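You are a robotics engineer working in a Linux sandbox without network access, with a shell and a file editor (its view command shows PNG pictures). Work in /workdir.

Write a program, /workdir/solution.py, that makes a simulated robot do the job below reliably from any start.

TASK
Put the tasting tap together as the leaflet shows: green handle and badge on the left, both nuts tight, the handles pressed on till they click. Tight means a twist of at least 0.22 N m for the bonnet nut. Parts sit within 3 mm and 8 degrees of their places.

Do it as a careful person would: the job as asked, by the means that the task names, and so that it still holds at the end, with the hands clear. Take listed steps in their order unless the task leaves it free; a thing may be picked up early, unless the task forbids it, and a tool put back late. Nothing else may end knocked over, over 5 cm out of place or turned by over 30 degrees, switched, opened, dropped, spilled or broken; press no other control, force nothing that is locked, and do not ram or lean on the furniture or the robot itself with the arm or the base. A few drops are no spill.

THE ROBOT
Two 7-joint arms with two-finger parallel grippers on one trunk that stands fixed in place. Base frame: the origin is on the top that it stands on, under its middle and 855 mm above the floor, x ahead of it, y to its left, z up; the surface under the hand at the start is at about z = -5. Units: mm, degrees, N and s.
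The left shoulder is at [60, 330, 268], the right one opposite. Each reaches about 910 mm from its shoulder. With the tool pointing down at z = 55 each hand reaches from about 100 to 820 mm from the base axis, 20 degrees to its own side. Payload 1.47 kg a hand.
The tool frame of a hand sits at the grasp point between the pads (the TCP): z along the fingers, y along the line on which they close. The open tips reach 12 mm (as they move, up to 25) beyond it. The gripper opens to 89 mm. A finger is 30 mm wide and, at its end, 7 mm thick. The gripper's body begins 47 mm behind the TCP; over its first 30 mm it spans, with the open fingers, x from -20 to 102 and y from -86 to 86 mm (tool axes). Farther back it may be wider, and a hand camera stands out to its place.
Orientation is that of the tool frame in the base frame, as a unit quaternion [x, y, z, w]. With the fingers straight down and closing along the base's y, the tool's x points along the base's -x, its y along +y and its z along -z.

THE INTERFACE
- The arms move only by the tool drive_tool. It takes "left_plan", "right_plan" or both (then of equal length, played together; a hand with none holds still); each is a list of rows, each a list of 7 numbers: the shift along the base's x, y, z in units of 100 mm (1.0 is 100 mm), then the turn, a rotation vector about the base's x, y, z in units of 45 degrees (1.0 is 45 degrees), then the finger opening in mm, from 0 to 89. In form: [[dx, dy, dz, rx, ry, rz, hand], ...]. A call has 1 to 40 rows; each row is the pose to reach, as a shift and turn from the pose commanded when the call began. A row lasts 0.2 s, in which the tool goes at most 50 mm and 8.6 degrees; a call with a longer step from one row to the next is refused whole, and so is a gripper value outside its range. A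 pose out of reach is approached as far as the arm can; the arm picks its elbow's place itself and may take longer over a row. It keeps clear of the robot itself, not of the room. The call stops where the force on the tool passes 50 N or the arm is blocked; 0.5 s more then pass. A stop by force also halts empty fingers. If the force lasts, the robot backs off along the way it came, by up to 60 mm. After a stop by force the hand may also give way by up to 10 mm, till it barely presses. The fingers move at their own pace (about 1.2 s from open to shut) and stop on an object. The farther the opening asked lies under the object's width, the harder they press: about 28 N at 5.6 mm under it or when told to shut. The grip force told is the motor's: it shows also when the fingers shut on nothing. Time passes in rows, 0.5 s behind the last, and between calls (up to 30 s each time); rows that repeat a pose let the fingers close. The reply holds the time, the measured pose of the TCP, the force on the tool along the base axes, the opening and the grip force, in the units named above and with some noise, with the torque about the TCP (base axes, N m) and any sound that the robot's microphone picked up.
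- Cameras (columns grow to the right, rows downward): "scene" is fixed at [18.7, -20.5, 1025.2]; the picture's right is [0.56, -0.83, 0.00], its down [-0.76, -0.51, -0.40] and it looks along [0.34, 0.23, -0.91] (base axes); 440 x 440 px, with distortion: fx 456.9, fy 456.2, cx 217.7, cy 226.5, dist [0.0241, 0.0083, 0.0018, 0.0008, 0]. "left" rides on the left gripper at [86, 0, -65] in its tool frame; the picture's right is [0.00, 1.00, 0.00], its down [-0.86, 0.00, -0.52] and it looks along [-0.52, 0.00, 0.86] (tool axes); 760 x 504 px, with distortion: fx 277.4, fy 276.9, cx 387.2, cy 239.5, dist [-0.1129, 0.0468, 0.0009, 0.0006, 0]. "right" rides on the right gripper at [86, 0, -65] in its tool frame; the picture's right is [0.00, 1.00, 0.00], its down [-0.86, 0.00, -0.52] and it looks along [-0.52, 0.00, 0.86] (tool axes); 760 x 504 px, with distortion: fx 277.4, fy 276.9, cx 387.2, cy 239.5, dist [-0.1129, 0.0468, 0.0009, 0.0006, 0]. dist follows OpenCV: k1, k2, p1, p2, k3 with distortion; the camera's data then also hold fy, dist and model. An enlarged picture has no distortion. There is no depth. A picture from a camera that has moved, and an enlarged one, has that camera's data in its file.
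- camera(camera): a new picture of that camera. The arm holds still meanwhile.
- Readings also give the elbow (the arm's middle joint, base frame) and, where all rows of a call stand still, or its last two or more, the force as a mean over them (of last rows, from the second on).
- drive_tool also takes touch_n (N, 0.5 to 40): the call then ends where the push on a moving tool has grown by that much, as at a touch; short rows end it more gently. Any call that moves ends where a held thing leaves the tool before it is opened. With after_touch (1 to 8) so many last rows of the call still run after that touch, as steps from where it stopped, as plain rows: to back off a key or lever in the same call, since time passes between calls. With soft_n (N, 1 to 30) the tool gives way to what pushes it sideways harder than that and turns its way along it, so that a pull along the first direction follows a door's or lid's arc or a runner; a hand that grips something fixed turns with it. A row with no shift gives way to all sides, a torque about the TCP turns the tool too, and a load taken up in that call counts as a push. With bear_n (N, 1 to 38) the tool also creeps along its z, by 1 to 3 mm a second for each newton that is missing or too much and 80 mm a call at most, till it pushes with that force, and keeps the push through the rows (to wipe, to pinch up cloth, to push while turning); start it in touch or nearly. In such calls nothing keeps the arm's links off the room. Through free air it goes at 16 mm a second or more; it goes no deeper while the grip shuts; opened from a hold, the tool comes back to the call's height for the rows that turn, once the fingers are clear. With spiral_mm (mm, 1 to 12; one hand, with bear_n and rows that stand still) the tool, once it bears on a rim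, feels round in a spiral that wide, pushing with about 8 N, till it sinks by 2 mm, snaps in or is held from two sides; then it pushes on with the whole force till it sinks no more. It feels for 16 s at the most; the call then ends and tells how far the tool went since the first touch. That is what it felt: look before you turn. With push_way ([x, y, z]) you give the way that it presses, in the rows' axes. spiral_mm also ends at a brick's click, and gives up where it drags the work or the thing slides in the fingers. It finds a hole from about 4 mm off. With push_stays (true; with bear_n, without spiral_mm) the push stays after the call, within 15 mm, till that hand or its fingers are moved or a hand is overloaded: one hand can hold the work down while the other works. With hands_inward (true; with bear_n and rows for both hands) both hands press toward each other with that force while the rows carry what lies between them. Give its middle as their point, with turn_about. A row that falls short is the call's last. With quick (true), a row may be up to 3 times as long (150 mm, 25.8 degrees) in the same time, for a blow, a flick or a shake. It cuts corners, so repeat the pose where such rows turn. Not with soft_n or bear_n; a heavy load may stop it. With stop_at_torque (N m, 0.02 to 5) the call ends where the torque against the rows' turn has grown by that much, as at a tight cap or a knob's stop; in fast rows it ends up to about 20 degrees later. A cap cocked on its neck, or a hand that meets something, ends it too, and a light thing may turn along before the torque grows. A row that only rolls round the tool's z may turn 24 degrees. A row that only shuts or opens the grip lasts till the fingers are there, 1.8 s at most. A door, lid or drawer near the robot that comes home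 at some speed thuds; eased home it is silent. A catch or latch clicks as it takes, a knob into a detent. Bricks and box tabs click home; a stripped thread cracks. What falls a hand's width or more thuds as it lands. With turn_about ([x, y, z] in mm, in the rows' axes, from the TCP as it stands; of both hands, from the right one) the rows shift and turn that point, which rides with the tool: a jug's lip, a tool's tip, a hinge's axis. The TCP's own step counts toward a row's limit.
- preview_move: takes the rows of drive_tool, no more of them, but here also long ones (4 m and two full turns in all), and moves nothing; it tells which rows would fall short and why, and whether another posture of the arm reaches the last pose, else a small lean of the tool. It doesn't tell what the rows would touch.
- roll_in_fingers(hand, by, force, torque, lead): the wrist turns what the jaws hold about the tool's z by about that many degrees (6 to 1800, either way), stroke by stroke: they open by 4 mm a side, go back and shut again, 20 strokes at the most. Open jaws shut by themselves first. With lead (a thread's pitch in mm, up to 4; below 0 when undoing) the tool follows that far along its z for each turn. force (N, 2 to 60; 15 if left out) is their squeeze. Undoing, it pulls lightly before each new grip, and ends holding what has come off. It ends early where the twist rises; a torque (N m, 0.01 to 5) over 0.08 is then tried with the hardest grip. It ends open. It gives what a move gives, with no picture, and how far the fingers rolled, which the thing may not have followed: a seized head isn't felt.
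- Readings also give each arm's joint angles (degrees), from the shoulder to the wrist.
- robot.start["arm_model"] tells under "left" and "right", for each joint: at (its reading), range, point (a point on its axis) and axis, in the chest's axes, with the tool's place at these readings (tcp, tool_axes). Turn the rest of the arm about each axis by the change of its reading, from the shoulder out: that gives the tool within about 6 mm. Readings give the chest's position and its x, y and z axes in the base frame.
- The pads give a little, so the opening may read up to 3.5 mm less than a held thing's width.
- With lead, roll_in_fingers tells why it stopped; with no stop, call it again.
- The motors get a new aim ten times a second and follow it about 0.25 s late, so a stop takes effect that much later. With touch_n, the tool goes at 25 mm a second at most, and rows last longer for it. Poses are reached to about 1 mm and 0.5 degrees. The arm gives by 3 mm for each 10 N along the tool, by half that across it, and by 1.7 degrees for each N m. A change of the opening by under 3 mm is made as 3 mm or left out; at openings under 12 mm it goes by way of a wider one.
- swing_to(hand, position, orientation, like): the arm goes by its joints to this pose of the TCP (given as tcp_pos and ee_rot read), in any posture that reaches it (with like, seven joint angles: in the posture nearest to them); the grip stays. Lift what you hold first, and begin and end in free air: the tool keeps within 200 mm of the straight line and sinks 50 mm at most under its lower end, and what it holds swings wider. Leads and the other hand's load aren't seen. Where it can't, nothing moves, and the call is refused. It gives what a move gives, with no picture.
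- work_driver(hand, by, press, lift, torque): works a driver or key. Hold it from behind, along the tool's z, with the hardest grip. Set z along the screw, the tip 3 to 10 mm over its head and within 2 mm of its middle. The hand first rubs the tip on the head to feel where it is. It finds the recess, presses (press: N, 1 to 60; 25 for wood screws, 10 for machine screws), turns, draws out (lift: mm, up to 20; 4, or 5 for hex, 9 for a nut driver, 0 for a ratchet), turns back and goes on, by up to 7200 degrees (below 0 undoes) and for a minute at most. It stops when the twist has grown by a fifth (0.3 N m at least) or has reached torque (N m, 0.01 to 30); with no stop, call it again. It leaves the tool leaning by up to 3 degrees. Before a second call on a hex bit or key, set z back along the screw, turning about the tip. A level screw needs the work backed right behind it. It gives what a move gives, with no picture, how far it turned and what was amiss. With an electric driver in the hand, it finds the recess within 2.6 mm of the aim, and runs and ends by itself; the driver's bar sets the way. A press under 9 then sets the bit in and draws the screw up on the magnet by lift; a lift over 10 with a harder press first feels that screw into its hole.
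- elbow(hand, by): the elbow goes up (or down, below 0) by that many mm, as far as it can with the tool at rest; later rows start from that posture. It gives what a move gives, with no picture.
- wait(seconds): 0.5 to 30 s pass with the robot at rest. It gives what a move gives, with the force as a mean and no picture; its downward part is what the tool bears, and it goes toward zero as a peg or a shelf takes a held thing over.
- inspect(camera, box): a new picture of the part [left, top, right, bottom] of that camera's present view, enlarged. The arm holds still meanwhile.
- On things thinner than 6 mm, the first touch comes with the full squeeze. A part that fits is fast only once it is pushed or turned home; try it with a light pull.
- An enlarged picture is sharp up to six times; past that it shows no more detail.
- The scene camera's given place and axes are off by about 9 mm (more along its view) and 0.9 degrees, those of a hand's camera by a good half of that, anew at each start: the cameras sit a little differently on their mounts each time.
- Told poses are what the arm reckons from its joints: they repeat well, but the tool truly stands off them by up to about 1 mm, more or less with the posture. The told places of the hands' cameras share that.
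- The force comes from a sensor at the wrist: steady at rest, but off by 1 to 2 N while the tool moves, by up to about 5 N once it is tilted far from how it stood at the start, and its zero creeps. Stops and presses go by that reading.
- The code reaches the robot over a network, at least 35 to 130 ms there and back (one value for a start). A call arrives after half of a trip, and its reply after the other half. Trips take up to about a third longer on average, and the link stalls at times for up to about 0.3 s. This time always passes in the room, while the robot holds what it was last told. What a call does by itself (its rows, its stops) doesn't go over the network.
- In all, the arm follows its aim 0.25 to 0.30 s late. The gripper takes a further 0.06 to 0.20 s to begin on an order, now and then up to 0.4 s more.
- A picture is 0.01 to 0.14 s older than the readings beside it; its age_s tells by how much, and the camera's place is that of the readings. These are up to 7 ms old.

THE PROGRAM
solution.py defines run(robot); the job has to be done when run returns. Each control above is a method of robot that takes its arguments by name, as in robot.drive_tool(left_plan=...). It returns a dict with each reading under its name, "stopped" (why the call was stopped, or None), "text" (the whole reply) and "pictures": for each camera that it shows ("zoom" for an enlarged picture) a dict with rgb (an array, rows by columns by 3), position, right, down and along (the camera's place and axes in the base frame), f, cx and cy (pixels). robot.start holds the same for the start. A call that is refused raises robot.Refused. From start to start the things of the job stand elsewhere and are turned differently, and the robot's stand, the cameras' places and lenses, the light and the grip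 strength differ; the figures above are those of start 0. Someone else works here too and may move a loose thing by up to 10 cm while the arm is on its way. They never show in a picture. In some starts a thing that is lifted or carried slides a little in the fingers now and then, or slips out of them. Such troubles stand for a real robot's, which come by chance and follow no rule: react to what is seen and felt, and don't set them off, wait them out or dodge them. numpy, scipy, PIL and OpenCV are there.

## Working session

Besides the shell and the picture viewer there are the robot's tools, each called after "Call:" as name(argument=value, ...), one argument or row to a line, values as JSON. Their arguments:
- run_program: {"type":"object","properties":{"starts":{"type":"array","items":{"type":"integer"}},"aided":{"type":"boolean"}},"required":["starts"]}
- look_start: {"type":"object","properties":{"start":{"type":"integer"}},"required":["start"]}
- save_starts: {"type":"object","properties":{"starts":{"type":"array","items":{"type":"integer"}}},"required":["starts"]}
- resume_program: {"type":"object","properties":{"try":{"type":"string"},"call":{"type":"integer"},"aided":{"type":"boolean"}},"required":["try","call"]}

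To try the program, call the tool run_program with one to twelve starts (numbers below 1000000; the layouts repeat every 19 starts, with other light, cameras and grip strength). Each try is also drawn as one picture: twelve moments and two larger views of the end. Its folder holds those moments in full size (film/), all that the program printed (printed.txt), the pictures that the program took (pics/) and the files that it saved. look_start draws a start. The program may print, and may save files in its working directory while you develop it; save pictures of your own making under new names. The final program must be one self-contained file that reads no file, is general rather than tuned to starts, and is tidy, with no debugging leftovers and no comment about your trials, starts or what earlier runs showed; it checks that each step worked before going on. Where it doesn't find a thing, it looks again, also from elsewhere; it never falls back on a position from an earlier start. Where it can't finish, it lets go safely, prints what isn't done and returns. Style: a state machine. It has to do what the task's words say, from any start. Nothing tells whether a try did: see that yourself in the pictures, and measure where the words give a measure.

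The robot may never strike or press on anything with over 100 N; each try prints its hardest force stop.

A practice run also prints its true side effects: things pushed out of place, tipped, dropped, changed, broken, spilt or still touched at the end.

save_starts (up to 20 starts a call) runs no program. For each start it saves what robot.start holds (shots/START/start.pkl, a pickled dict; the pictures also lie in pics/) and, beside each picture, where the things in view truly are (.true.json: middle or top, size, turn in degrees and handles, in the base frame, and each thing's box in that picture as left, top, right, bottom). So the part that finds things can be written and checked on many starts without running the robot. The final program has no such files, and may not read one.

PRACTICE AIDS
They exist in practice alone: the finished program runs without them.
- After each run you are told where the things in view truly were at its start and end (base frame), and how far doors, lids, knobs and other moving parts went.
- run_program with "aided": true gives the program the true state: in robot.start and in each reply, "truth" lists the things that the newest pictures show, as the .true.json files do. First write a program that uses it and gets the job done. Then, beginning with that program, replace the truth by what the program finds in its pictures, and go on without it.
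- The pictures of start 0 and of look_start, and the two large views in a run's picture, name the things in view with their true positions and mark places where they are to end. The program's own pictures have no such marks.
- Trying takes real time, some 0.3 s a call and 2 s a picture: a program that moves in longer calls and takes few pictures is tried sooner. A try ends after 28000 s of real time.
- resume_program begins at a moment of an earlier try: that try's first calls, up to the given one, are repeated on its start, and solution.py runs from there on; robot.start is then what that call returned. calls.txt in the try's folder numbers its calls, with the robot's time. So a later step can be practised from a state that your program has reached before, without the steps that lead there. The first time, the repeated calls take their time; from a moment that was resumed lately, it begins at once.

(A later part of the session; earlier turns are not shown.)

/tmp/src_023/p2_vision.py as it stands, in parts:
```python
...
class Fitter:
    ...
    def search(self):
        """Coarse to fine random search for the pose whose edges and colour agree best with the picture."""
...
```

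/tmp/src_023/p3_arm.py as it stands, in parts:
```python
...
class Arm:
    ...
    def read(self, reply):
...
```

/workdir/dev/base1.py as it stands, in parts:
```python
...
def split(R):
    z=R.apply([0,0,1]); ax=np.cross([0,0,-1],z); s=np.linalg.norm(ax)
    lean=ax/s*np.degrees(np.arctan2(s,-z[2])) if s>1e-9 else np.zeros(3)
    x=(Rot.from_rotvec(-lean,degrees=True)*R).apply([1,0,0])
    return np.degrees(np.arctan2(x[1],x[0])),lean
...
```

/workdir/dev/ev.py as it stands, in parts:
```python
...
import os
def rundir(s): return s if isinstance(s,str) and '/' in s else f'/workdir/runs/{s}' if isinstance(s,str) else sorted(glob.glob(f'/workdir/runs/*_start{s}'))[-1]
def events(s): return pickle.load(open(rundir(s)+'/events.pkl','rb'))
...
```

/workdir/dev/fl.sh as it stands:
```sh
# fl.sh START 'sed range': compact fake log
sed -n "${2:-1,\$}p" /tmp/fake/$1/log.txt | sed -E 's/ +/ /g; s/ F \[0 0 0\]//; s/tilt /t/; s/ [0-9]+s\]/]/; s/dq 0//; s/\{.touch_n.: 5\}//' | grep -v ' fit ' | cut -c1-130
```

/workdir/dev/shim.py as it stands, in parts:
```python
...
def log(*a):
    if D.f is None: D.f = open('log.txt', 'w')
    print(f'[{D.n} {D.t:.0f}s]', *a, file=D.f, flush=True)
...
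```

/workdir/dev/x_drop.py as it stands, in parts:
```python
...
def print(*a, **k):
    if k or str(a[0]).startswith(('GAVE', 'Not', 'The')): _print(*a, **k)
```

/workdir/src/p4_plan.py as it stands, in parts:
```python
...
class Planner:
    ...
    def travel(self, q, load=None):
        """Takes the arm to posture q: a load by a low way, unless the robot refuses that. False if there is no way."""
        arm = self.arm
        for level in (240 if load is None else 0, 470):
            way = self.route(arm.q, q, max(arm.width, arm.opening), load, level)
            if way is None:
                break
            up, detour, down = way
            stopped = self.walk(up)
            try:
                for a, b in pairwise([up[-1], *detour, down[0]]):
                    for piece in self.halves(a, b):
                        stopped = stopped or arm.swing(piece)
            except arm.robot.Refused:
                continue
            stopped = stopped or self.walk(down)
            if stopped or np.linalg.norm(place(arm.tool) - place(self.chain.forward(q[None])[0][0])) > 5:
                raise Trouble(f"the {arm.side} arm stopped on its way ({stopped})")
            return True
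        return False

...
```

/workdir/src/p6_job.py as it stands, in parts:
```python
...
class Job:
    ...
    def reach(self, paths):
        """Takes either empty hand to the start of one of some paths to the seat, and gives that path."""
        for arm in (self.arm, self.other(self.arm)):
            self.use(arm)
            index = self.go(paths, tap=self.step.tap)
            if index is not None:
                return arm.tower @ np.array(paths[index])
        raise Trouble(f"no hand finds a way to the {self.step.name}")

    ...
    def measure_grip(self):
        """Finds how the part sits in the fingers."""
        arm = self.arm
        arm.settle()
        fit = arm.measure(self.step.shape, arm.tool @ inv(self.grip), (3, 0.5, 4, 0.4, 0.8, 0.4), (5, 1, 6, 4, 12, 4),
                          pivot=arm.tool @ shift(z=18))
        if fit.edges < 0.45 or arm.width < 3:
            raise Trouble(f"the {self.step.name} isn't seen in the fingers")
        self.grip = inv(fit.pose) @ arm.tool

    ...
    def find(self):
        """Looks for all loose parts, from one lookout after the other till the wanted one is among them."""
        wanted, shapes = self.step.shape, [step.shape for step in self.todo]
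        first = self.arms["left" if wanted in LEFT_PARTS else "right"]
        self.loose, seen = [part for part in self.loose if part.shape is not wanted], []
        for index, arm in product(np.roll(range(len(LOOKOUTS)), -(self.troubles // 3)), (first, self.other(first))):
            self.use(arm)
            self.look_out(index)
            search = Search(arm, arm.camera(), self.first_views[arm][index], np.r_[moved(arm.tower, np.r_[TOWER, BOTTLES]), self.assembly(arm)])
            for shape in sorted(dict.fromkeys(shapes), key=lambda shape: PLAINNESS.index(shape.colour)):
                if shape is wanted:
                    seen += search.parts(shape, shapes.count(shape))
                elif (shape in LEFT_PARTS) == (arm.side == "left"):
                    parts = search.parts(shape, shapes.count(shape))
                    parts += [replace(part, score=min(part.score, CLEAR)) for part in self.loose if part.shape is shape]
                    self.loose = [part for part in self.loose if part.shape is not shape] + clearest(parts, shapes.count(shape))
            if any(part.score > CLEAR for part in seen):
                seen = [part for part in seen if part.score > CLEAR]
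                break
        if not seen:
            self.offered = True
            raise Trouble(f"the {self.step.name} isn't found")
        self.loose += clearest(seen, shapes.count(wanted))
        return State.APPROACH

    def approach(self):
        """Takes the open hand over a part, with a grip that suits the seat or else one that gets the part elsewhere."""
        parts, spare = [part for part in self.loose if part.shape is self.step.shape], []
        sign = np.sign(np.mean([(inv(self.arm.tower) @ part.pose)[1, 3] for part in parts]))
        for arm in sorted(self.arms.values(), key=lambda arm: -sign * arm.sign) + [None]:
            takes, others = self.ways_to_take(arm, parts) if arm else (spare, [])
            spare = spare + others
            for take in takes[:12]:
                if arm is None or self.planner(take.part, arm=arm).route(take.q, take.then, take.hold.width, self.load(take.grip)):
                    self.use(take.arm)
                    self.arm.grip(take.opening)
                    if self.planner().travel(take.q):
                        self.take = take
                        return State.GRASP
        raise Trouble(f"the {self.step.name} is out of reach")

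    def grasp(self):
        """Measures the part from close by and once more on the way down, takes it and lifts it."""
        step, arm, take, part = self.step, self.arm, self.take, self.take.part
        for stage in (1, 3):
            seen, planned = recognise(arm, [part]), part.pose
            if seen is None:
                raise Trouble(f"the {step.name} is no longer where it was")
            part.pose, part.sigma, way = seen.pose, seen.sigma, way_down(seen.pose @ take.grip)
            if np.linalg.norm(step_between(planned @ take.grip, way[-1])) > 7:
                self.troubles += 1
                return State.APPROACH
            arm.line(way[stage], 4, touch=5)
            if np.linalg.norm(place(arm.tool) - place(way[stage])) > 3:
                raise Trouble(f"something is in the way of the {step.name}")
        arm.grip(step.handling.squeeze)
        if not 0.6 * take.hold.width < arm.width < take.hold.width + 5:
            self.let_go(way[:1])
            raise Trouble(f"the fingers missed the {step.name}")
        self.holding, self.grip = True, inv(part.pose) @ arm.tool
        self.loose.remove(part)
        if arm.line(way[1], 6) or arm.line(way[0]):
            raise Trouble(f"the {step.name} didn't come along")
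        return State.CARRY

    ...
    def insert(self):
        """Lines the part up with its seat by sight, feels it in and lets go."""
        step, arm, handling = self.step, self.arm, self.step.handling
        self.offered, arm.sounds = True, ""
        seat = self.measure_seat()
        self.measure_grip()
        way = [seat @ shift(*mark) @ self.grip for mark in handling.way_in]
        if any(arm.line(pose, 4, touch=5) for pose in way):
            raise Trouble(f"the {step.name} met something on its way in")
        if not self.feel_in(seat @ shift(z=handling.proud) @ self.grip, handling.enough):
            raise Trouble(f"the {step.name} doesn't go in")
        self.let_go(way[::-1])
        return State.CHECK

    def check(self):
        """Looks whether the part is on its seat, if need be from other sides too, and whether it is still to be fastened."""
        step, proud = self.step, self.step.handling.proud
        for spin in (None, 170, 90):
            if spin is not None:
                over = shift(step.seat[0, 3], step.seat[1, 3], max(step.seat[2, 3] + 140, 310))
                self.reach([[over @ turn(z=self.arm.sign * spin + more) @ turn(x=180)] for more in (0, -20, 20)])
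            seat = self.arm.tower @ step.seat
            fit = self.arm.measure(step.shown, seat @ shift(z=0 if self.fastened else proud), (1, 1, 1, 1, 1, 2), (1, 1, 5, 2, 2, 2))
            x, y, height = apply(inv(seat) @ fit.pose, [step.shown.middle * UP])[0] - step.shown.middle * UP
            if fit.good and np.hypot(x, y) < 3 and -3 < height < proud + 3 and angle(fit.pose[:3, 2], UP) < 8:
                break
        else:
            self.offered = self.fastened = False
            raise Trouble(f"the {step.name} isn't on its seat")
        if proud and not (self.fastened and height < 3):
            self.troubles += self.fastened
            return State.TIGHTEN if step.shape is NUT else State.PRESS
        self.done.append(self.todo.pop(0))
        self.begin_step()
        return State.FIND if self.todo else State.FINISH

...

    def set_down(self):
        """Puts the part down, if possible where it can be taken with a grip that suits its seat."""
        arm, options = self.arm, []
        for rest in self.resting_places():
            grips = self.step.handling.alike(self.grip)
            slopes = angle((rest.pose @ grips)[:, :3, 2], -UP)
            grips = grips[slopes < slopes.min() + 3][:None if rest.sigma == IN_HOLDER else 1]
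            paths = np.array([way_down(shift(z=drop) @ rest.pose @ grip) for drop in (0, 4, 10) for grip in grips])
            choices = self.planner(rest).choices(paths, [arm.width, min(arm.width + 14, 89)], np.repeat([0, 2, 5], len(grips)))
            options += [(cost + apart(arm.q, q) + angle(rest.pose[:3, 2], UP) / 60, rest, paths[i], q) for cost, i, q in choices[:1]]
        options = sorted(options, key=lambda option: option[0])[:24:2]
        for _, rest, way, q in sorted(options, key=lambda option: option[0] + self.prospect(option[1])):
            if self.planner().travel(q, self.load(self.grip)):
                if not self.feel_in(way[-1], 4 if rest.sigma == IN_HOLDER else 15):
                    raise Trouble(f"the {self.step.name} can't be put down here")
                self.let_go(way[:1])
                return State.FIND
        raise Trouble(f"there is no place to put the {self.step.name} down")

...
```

Call:
run_program(
  starts=[22,23,25,27,31,33],
  aided=true,
)

```text
start 22: the program ran to its end; ended at 1254 s after 936 calls; force stops 0; side effects: none; picture: runs/023_start22/film.png
truly, at the start (base frame, mm): drip grid middle [402.0, 347.0, 22.0], turned -77.0 degrees; tap lever middle [293.0, 379.0, 44.0], turned -77.0 degrees; seal ring middle [210.0, 360.0, 22.0], turned -77.0 degrees; tap badge middle [508.0, -121.0, 39.0], turned -77.0 degrees; tap lever middle [312.0, 291.0, 44.0], turned -77.0 degrees; seal ring middle [230.0, 272.0, 22.0], turned -77.0 degrees; tap badge middle [490.0, -38.0, 39.0], turned -77.0 degrees; bonnet nut middle [299.0, -81.0, 17.0], turned -77.0 degrees; tap handle middle [414.0, -178.0, 18.0], turned -89.0 degrees; bonnet nut middle [344.0, -178.0, 17.0], turned 102.0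 degrees; tap handle middle [392.0, -60.0, 49.0], turned -77.0 degrees; tap tower middle [364.0, 108.0, 109.0], turned -77.0 degrees; crown cap middle [590.0, -316.0, 271.0], turned -39.0 degrees; crown cap middle [496.0, -345.0, 271.0], turned -63.0 degrees; blue work board middle [359.0, 107.0, 15.0], turned -77.0 degrees; beer bottle middle [590.0, -316.0, 135.0], turned -39.0 degrees
truly, at the end (base frame, mm): drip grid middle [326.0, 295.0, 42.0], turned -7.0 degrees; tap lever middle [312.0, 372.0, 25.0], turned -124.0 degrees; seal ring middle [210.0, 360.0, 22.0], turned -77.0 degrees; tap badge middle [484.0, 137.0, 11.0], turned 13.0 degrees; tap lever middle [312.0, 290.0, 44.0], turned -78.0 degrees; seal ring middle [230.0, 272.0, 22.0], turned -77.0 degrees; tap badge middle [477.0, -6.0, 17.0], turned -3.0 degrees; bonnet nut middle [299.0, -81.0, 17.0], turned -77.0 degrees; tap handle middle [414.0, -178.0, 18.0], turned -89.0 degrees; bonnet nut middle [344.0, -178.0, 17.0], turned 102.0 degrees; tap handle middle [392.0, -60.0, 49.0], turned -77.0 degrees; crown cap middle [496.0, -345.0, 271.0], turned -63.0 degrees; crown cap middle [590.0, -316.0, 271.0], turned -39.0 degrees; crown cap middle [553.0, -470.0, 271.0], turned -85.0 degrees; crown cap middle [639.0, -428.0, 271.0], turned -99.0 degrees; crown cap middle [708.0, -361.0, 271.0], turned -65.0 degrees
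truly, parts that move: ring pull turns from 0 (shut) to 85 (open) degrees: -0 at the start, -0 to -0 on the way, -0 at the end; right curtain slides from 0 (shut) to 806 (open) mm: 644.6 at the start, 644.6 to 644.6 on the way, 644.6 at the end
GAVE UP drip grid
GAVE UP left lever
GAVE UP right lever
GAVE UP green badge
GAVE UP white badge
The tap is assembled.

start 23: the program ran to its end; ended at 1607 s after 1000 calls; force stops 1, the hardest at 50 N; side effects: none; picture: runs/023_start23/film.png
truly, at the start (base frame, mm): drip grid middle [471.0, 302.0, 17.0], turned -87.0 degrees; tap lever middle [368.0, 352.0, 39.0], turned -87.0 degrees; seal ring middle [283.0, 348.0, 17.0], turned -87.0 degrees; tap badge middle [495.0, -177.0, 34.0], turned -87.0 degrees; tap lever middle [372.0, 262.0, 39.0], turned -87.0 degrees; seal ring middle [288.0, 258.0, 17.0], turned -87.0 degrees; tap badge middle [491.0, -92.0, 34.0], turned -87.0 degrees; bonnet nut middle [296.0, -102.0, 12.0], turned -87.0 degrees; tap handle middle [396.0, -182.0, 44.0], turned -87.0 degrees; bonnet nut middle [365.0, -274.0, 10.0], turned -164.0 degrees; tap handle middle [391.0, -97.0, 44.0], turned -87.0 degrees; tap tower middle [392.0, 73.0, 104.0], turned -87.0 degrees; crown cap middle [445.0, -396.0, 266.0], turned -73.0 degrees; crown cap middle [542.0, -383.0, 266.0], turned -49.0 degrees; blue work board middle [387.0, 73.0, 10.0], turned -87.0 degrees; beer bottle middle [445.0, -396.0, 130.0], turned -73.0 degrees
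truly, at the end (base frame, mm): drip grid middle [75.0, 61.0, 8.0], turned -71.0 degrees; tap lever middle [359.0, 129.0, 199.0], turned -105.0 degrees; tap badge middle [507.0, -91.0, 34.0], turned -87.0 degrees; tap lever middle [384.0, 207.0, 39.0], turned -92.0 degrees; tap badge middle [491.0, -92.0, 34.0], turned -87.0 degrees; bonnet nut middle [365.0, 64.0, 30.0], turned -61.0 degrees; tap handle middle [359.0, 129.0, 261.0], turned -101.0 degrees; bonnet nut middle [359.0, 129.0, 200.0], turned -73.0 degrees; tap handle middle [391.0, -97.0, 44.0], turned -87.0 degrees; crown cap middle [445.0, -396.0, 266.0], turned -73.0 degrees; crown cap middle [542.0, -383.0, 266.0], turned -49.0 degrees; crown cap middle [480.0, -528.0, 266.0], turned -95.0 degrees; crown cap middle [572.0, -502.0, 266.0], turned -109.0 degrees; crown cap middle [651.0, -448.0, 266.0], turned -75.0 degrees; ring pull middle [336.0, -453.0, 156.0], turned to -0.0 degrees (shut 0.0, open 85.0); beer bottle middle [445.0, -396.0, 130.0], turned -73.0 degrees
truly, parts that move: ring pull turns from 0 (shut) to 85 (open) degrees: -0 at the start, -0 to -0 on the way, -0 at the end; right curtain slides from 0 (shut) to 806 (open) mm: 644.6 at the start, 644.6 to 644.6 on the way, 644.6 at the end; ring pull turns from 0 (shut) to 85 (open) degrees: -0 at the start, -0 to -0 on the way, -0 at the end; ring pull turns from 0 (shut) to 85 (open) degrees: -0 at the start, -0 to -0 on the way, -0 at the end
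GAVE UP drip grid
GAVE UP right lever
GAVE UP left seal ring
GAVE UP green badge
GAVE UP white badge
The tap is assembled.

start 25: the program ran to its end; ended at 1559 s after 1037 calls; force stops 1, the hardest at 68 N; side effects: none; picture: runs/023_start25/film.png
truly, at the start (base frame, mm): drip grid middle [425.0, 315.0, 18.0], turned -81.0 degrees; tap lever middle [317.0, 353.0, 41.0], turned -81.0 degrees; seal ring middle [233.0, 340.0, 18.0], turned -81.0 degrees; tap badge middle [501.0, -159.0, 35.0], turned -81.0 degrees; tap lever middle [331.0, 264.0, 41.0], turned -81.0 degrees; seal ring middle [247.0, 251.0, 18.0], turned -81.0 degrees; tap badge middle [487.0, -75.0, 35.0], turned -81.0 degrees; bonnet nut middle [326.0, -108.0, 13.0], turned -168.0 degrees; tap handle middle [402.0, -175.0, 45.0], turned -81.0 degrees; bonnet nut middle [361.0, -262.0, 13.0], turned 126.0 degrees; tap handle middle [389.0, -91.0, 45.0], turned -81.0 degrees; crown cap middle [570.0, -359.0, 267.0], turned -43.0 degrees; tap tower middle [371.0, 78.0, 105.0], turned -81.0 degrees; crown cap middle [475.0, -382.0, 267.0], turned -67.0 degrees; blue work board middle [367.0, 78.0, 12.0], turned -81.0 degrees; beer bottle middle [570.0, -359.0, 132.0], turned -43.0 degrees
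truly, at the end (base frame, mm): drip grid middle [316.0, 69.0, 30.0], turned -81.0 degrees; tap lever middle [332.0, 130.0, 201.0], turned -118.0 degrees; seal ring middle [293.0, 300.0, 6.0], turned -62.0 degrees; tap badge middle [426.0, 114.0, 225.0], turned -80.0 degrees; tap lever middle [351.0, 16.0, 201.0], turned -128.0 degrees; tap badge middle [435.0, 61.0, 225.0], turned -79.0 degrees; bonnet nut middle [351.0, 15.0, 201.0], turned 175.0 degrees; tap handle middle [402.0, -175.0, 45.0], turned -78.0 degrees; bonnet nut middle [332.0, -171.0, 13.0], turned -119.0 degrees; tap handle middle [390.0, -136.0, 15.0], turned -125.0 degrees; crown cap middle [475.0, -382.0, 267.0], turned -67.0 degrees; ring pull middle [372.0, -451.0, 158.0], turned to -0.0 degrees (shut 0.0, open 85.0); beer bottle middle [475.0, -382.0, 132.0], turned -67.0 degrees; beer bottle middle [570.0, -359.0, 132.0], turned -43.0 degrees; tap tower middle [371.0, 78.0, 105.0], turned -80.0 degrees; right curtain middle [89.0, 644.0, 353.0], slid to 644.6 (shut 0.0, open 806.0)
truly, parts that move: ring pull turns from 0 (shut) to 85 (open) degrees: -0 at the start, -0 to -0 on the way, -0 at the end; right curtain slides from 0 (shut) to 806 (open) mm: 644.6 at the start, 644.6 to 644.6 on the way, 644.6 at the end
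GAVE UP left lever
GAVE UP right bonnet nut
GAVE UP white handle
The tap is assembled.

start 27: the program ran to its end; ended at 1677 s after 1090 calls; force stops 0; side effects: none; picture: runs/023_start27/film.png
truly, at the start (base frame, mm): drip grid middle [514.0, 245.0, 15.0], turned -96.0 degrees; tap lever middle [419.0, 309.0, 37.0], turned -96.0 degrees; seal ring middle [335.0, 318.0, 15.0], turned -96.0 degrees; tap badge middle [467.0, -233.0, 32.0], turned -96.0 degrees; tap lever middle [411.0, 220.0, 37.0], turned -96.0 degrees; seal ring middle [326.0, 228.0, 15.0], turned -96.0 degrees; tap badge middle [475.0, -148.0, 32.0], turned -96.0 degrees; bonnet nut middle [299.0, -125.0, 10.0], turned 69.0 degrees; tap handle middle [392.0, -244.0, 12.0], turned 89.0 degrees; bonnet nut middle [296.0, -237.0, 10.0], turned -18.0 degrees; tap handle middle [408.0, -141.0, 12.0], turned 111.0 degrees; tap tower middle [402.0, 30.0, 102.0], turned -96.0 degrees; crown cap middle [384.0, -442.0, 264.0], turned -82.0 degrees; crown cap middle [482.0, -443.0, 264.0], turned -58.0 degrees; tap leaflet middle [681.0, 165.0, 124.0], turned -98.0 degrees; blue work board middle [397.0, 30.0, 8.0], turned -96.0 degrees
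truly, at the end (base frame, mm): drip grid middle [380.0, 145.0, 20.0], turned 109.0 degrees; tap lever middle [447.0, 129.0, 15.0], turned -121.0 degrees; tap badge middle [500.0, -40.0, 20.0], turned -107.0 degrees; tap lever middle [378.0, 90.0, 197.0], turned -96.0 degrees; tap badge middle [459.0, -3.0, 222.0], turned 84.0 degrees; bonnet nut middle [378.0, 90.0, 198.0], turned 72.0 degrees; tap handle middle [378.0, 90.0, 259.0], turned 8.0 degrees; bonnet nut middle [296.0, -237.0, 10.0], turned -18.0 degrees; tap handle middle [393.0, -146.0, 11.0], turned -165.0 degrees; crown cap middle [384.0, -442.0, 264.0], turned -82.0 degrees; crown cap middle [482.0, -443.0, 264.0], turned -58.0 degrees; crown cap middle [399.0, -578.0, 264.0], turned -104.0 degrees; crown cap middle [493.0, -565.0, 264.0], turned -118.0 degrees; crown cap middle [580.0, -524.0, 264.0], turned -84.0 degrees; ring pull middle [268.0, -482.0, 155.0], turned to -0.0 degrees (shut 0.0, open 85.0); beer bottle middle [384.0, -442.0, 128.0], turned -82.0 degrees
truly, parts that move: right curtain slides from 0 (shut) to 806 (open) mm: 644.6 at the start, 644.6 to 644.6 on the way, 644.6 at the end; ring pull turns from 0 (shut) to 85 (open) degrees: -0 at the start, -0 to -0 on the way, -0 at the end; ring pull turns from 0 (shut) to 85 (open) degrees: -0 at the start, -0 to -0 on the way, -0 at the end; ring pull turns from 0 (shut) to 85 (open) degrees: -0 at the start, -0 to -0 on the way, -0 at the end
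GAVE UP drip grid
GAVE UP right lever
GAVE UP left seal ring
GAVE UP green badge
The tap is assembled.

start 31: the program ran to its end; ended at 1360 s after 959 calls; force stops 0; side effects: none; picture: runs/023_start31/film.png
truly, at the start (base frame, mm): drip grid middle [456.0, 252.0, 17.0], turned -97.0 degrees; tap lever middle [364.0, 319.0, 40.0], turned -97.0 degrees; seal ring middle [279.0, 330.0, 17.0], turned -97.0 degrees; tap badge middle [397.0, -224.0, 34.0], turned -97.0 degrees; tap lever middle [353.0, 230.0, 40.0], turned -97.0 degrees; seal ring middle [268.0, 240.0, 17.0], turned -97.0 degrees; tap badge middle [408.0, -140.0, 34.0], turned -97.0 degrees; bonnet nut middle [214.0, -116.0, 12.0], turned -97.0 degrees; tap handle middle [298.0, -212.0, 44.0], turned -97.0 degrees; bonnet nut middle [263.0, -304.0, 9.0], turned 61.0 degrees; tap handle middle [308.0, -127.0, 44.0], turned -97.0 degrees; tap tower middle [339.0, 40.0, 104.0], turned -97.0 degrees; blue work board middle [334.0, 41.0, 11.0], turned -97.0 degrees; crown cap middle [408.0, -435.0, 266.0], turned -59.0 degrees; crown cap middle [310.0, -431.0, 266.0], turned -83.0 degrees; tap leaflet middle [627.0, 188.0, 126.0], turned -99.0 degrees
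truly, at the end (base frame, mm): drip grid middle [408.0, 243.0, 19.0], turned 68.0 degrees; tap lever middle [382.0, 174.0, 16.0], turned -128.0 degrees; seal ring middle [355.0, 152.0, 5.0], turned 173.0 degrees; tap badge middle [458.0, -110.0, 21.0], turned -23.0 degrees; tap lever middle [316.0, 101.0, 200.0], turned -152.0 degrees; tap badge middle [379.0, -103.0, 6.0], turned 179.0 degrees; bonnet nut middle [307.0, 61.0, 31.0], turned -59.0 degrees; tap handle middle [316.0, 101.0, 261.0], turned -100.0 degrees; bonnet nut middle [317.0, 101.0, 200.0], turned 3.0 degrees; tap handle middle [308.0, -127.0, 44.0], turned -97.0 degrees; crown cap middle [310.0, -431.0, 266.0], turned -83.0 degrees; crown cap middle [408.0, -435.0, 266.0], turned -59.0 degrees; crown cap middle [321.0, -568.0, 266.0], turned -105.0 degrees; crown cap middle [416.0, -557.0, 266.0], turned -119.0 degrees; crown cap middle [504.0, -518.0, 266.0], turned -85.0 degrees; ring pull middle [192.0, -468.0, 157.0], turned to -0.0 degrees (shut 0.0, open 85.0)
truly, parts that move: right curtain slides from 0 (shut) to 806 (open) mm: 644.6 at the start, 644.6 to 644.6 on the way, 644.6 at the end; ring pull turns from 0 (shut) to 85 (open) degrees: -0 at the start, -0 to -0 on the way, -0 at the end
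GAVE UP drip grid
GAVE UP right lever
GAVE UP green badge
GAVE UP white badge
The tap is assembled.

start 33: the program ran to its end; ended at 1438 s after 932 calls; force stops 0; side effects: none; picture: runs/023_start33/film.png
truly, at the start (base frame, mm): drip grid middle [487.0, 173.0, 17.0], turned -102.0 degrees; tap lever middle [400.0, 247.0, 39.0], turned -102.0 degrees; seal ring middle [317.0, 265.0, 17.0], turned -102.0 degrees; tap badge middle [390.0, -297.0, 34.0], turned -102.0 degrees; tap lever middle [382.0, 159.0, 39.0], turned -102.0 degrees; seal ring middle [298.0, 176.0, 17.0], turned -102.0 degrees; tap badge middle [407.0, -214.0, 34.0], turned -102.0 degrees; bonnet nut middle [247.0, -187.0, 12.0], turned 138.0 degrees; tap handle middle [292.0, -277.0, 44.0], turned -102.0 degrees; bonnet nut middle [224.0, -297.0, 12.0], turned -102.0 degrees; tap handle middle [309.0, -193.0, 44.0], turned -102.0 degrees; tap tower middle [353.0, -29.0, 104.0], turned -102.0 degrees; crown cap middle [383.0, -508.0, 266.0], turned -64.0 degrees; crown cap middle [286.0, -496.0, 266.0], turned -88.0 degrees; blue work board middle [348.0, -28.0, 10.0], turned -102.0 degrees; beer bottle middle [383.0, -508.0, 130.0], turned -64.0 degrees
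truly, at the end (base frame, mm): drip grid middle [298.0, -18.0, 29.0], turned -102.0 degrees; tap lever middle [367.0, 122.0, 8.0], turned -176.0 degrees; tap badge middle [353.0, -51.0, 27.0], turned 54.0 degrees; tap lever middle [336.0, 34.0, 199.0], turned -147.0 degrees; tap badge middle [427.0, -204.0, 15.0], turned 134.0 degrees; bonnet nut middle [317.0, 104.0, 12.0], turned -158.0 degrees; tap handle middle [336.0, 34.0, 261.0], turned -72.0 degrees; bonnet nut middle [336.0, 34.0, 200.0], turned -178.0 degrees; tap handle middle [309.0, -193.0, 44.0], turned -102.0 degrees; crown cap middle [286.0, -496.0, 266.0], turned -88.0 degrees; crown cap middle [383.0, -508.0, 266.0], turned -64.0 degrees; crown cap middle [287.0, -633.0, 266.0], turned -110.0 degrees; crown cap middle [382.0, -630.0, 266.0], turned -124.0 degrees; crown cap middle [473.0, -598.0, 266.0], turned -90.0 degrees; ring pull middle [166.0, -524.0, 156.0], turned to -0.0 degrees (shut 0.0, open 85.0); beer bottle middle [286.0, -496.0, 130.0], turned -88.0 degrees
truly, parts that move: right curtain slides from 0 (shut) to 806 (open) mm: 644.6 at the start, 644.6 to 644.6 on the way, 644.6 at the end; ring pull turns from 0 (shut) to 85 (open) degrees: -0 at the start, -0 to -0 on the way, -0 at the end
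GAVE UP right lever
GAVE UP left seal ring
GAVE UP green badge
GAVE UP white badge
The tap is assembled.
```

```bash
cd /workdir && cat > dev/drops.py <<'EOF'
# drops.py STARTS: per step the drop, the best finder fit after it and the troubles
import sys,re,glob,itertools
AB={'is out of reach':'reach',"isn't found":'nofind',"isn't on its seat":'noseat','no longer':'gone','in the way':'block','missed':'miss',"doesn't go in":'noin',"can't be put":'noput','no place':'noplace',"isn't seen in":'unseen','stopped on':'STOP','met something':'met',"come along":'slip','no way':'noway','finds a way':'noway'}
for s in sys.argv[1:]:
    L=open(sorted(glob.glob(f'/workdir/runs/*_start{s}'))[-1]+'/log.txt').read().split('\n'); cur=None; rec=[]
    for l in L:
        m=re.match(r'\[(\d+) \d+s\] STATE (\w+) (.*)',l)
        if m:
            st=m[2]
            if cur is None or cur['name']!=m[3]: cur=dict(name=m[3],drop='',fit=(0,''),tr=[],res='ok',n=m[1],nf=0); rec.append(cur)
            if st=='set_down': cur['tr'].append('SD')
            if st=='find' and cur['drop']: cur['nf']+=1
        elif ' DROP ' in l: cur['drop']=re.sub(r'\.\d','',l[l.index('('):].split(' ')[0])+')'; cur['n']=l[1:].split()[0]
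        elif 'GAVEUP' in l: cur['res']='FAIL'
        elif 'TROUBLE' in l and 'dropped' not in l: cur['tr'].append(next((v for k,v in AB.items() if k in l),l[-40:]))
        elif ' fit ' in l and cur['nf']==1 and st=='find':
            sh=l.split()[3]; k=cur['name'].split()
            if sh.lower() in (k[-1],k[-1]+'_'+k[0]) and not re.search(r'tilt 0\.[0-3]@',l) :
                sc=float(l.split()[-1][1:])
                if sc>cur['fit'][0]: cur['fit']=(sc,l[1:].split()[0]+re.sub(r'\.\d','',l[l.index('('):l.index(' x@')]).replace('tilt ','t')+')')
    for r in rec:
        if r['name'] and (r['tr'] or r['res']!='ok'): print(s,r['n'],r['name'].replace('bonnet ','').replace('seal ',''),r['res'],r['drop'],'->',r['fit'][1],r['fit'][0],' '.join(k+(str(n) if (n:=len(list(g)))>1 else '') for k,g in itertools.groupby(t for t in r['tr'] if t!='noseat')))
    print(s,'clean:',[r['name'].split()[-1] for r in rec if r['name'] and not r['tr'] and r['res']=='ok'])
EOF
python dev/drops.py 22 23 25 27 31 33
```

```text
22 0 drip grid FAIL  ->  0 block reach nofind gone2 block
22 466 left lever FAIL (-11,280,84) -> 509(-7,191,46 t164@-173) 0.63 reach gone
22 599 right lever FAIL  ->  0 reach2 gone reach2
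22 781 green badge FAIL (79,-13,231) -> 793(124,-27,-0 t87@90) 0.65 reach5
22 890 white badge FAIL (94,-98,192) -> 899(94,-107,7 t81@-108) 0.79 reach6
22 clean: []
23 178 drip grid FAIL (-85,10,240) -> 189(-300,46,-36 t47@-165) 0.95 block reach2
23 246 left lever ok (-1,134,133) -> 263(-257,-61,1 t34@36) 0.52 noway4
23 289 right lever FAIL  ->  0 reach3 miss
23 420 left ring FAIL (-30,58,252) ->  0 reach6
23 736 left nut ok (-33,34,268) -> 745(-31,-4,34 t153@2) 0.72 reach2
23 813 green badge FAIL (106,-167,146) -> 822(106,-149,6 t30@-89) 0.71 reach7
23 890 white badge FAIL  ->  0 reach8
23 clean: ['handle']
25 189 drip grid ok (-34,102,350) -> 198(65,217,-0 t4@78) 0.68 block gone2 reach STOP
25 254 left lever FAIL (-30,56,216) -> 266(-8,283,44 t172@-120) 0.99 STOP3 SD STOP3 SD STOP SD
25 402 right lever ok (8,126,156) -> 413(-7,283,44 t172@-111) 0.99 reach2
25 506 right ring ok (-44,230,122) ->  0 STOP
25 574 right nut FAIL (-30,-57,248) -> 583(-67,-331,-1 t10@-39) 0.84 noin2 SD noin3 SD
25 864 white handle FAIL (-16,-63,305) -> 891(-43,-183,11 t85@-50) 0.72 block7
25 clean: ['badge', 'badge']
27 90 drip grid FAIL (-20,56,254) -> 102(-45,14,46 t51@-90) 0.87 reach gone2 reach2
27 218 left lever ok (10,177,151) -> 230(-7,283,46 t171@-124) 1.0 block
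27 311 right lever FAIL (15,133,177) -> 324(18,134,5 t75@-63) 0.77 reach5
27 402 left ring FAIL (-30,57,251) ->  0 reach6
27 764 green badge FAIL (106,-106,181) -> 776(106,-105,3 t61@93) 0.83 reach7
27 902 white badge ok (90,-161,164) -> 917(64,-156,10 t77@80) 0.79 SD
27 1010 green handle ok (45,-111,250) -> 1021(65,-161,8 t85@140) 0.73 SD
27 clean: ['nut']
31 118 drip grid FAIL (14,111,230) -> 129(44,212,13 t10@152) 0.73 gone miss reach
31 334 right lever FAIL  ->  0 reach8
31 621 green badge FAIL (120,-148,136) -> 659(126,-165,22 t83@81) 0.67 reach7
31 835 white badge FAIL (90,-168,159) -> 847(60,-171,8 t88@96) 0.73 reach6
31 clean: ['lever', 'ring', 'nut', 'handle']
33 85 drip grid ok (63,163,225) -> 96(35,110,17 t8@55) 0.88 SD
33 217 right lever FAIL  ->  0 reach8
33 357 left ring FAIL (-30,58,251) ->  0 reach6
33 654 green badge FAIL (88,-25,218) -> 665(-25,-15,37 t104@-22) 0.76 reach7
33 801 white badge FAIL (77,-70,226) -> 811(96,-201,20 t95@75) 0.72 miss reach6
33 clean: ['lever', 'nut', 'handle']
```

```bash
cd /workdir && wc -l src/*.py
```

```text
  161 src/p0_geom.py
  202 src/p1_kit.py
  194 src/p2_vision.py
  177 src/p3_arm.py
  252 src/p4_plan.py
  179 src/p5_find.py
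  416 src/p6_job.py
 1581 total
```

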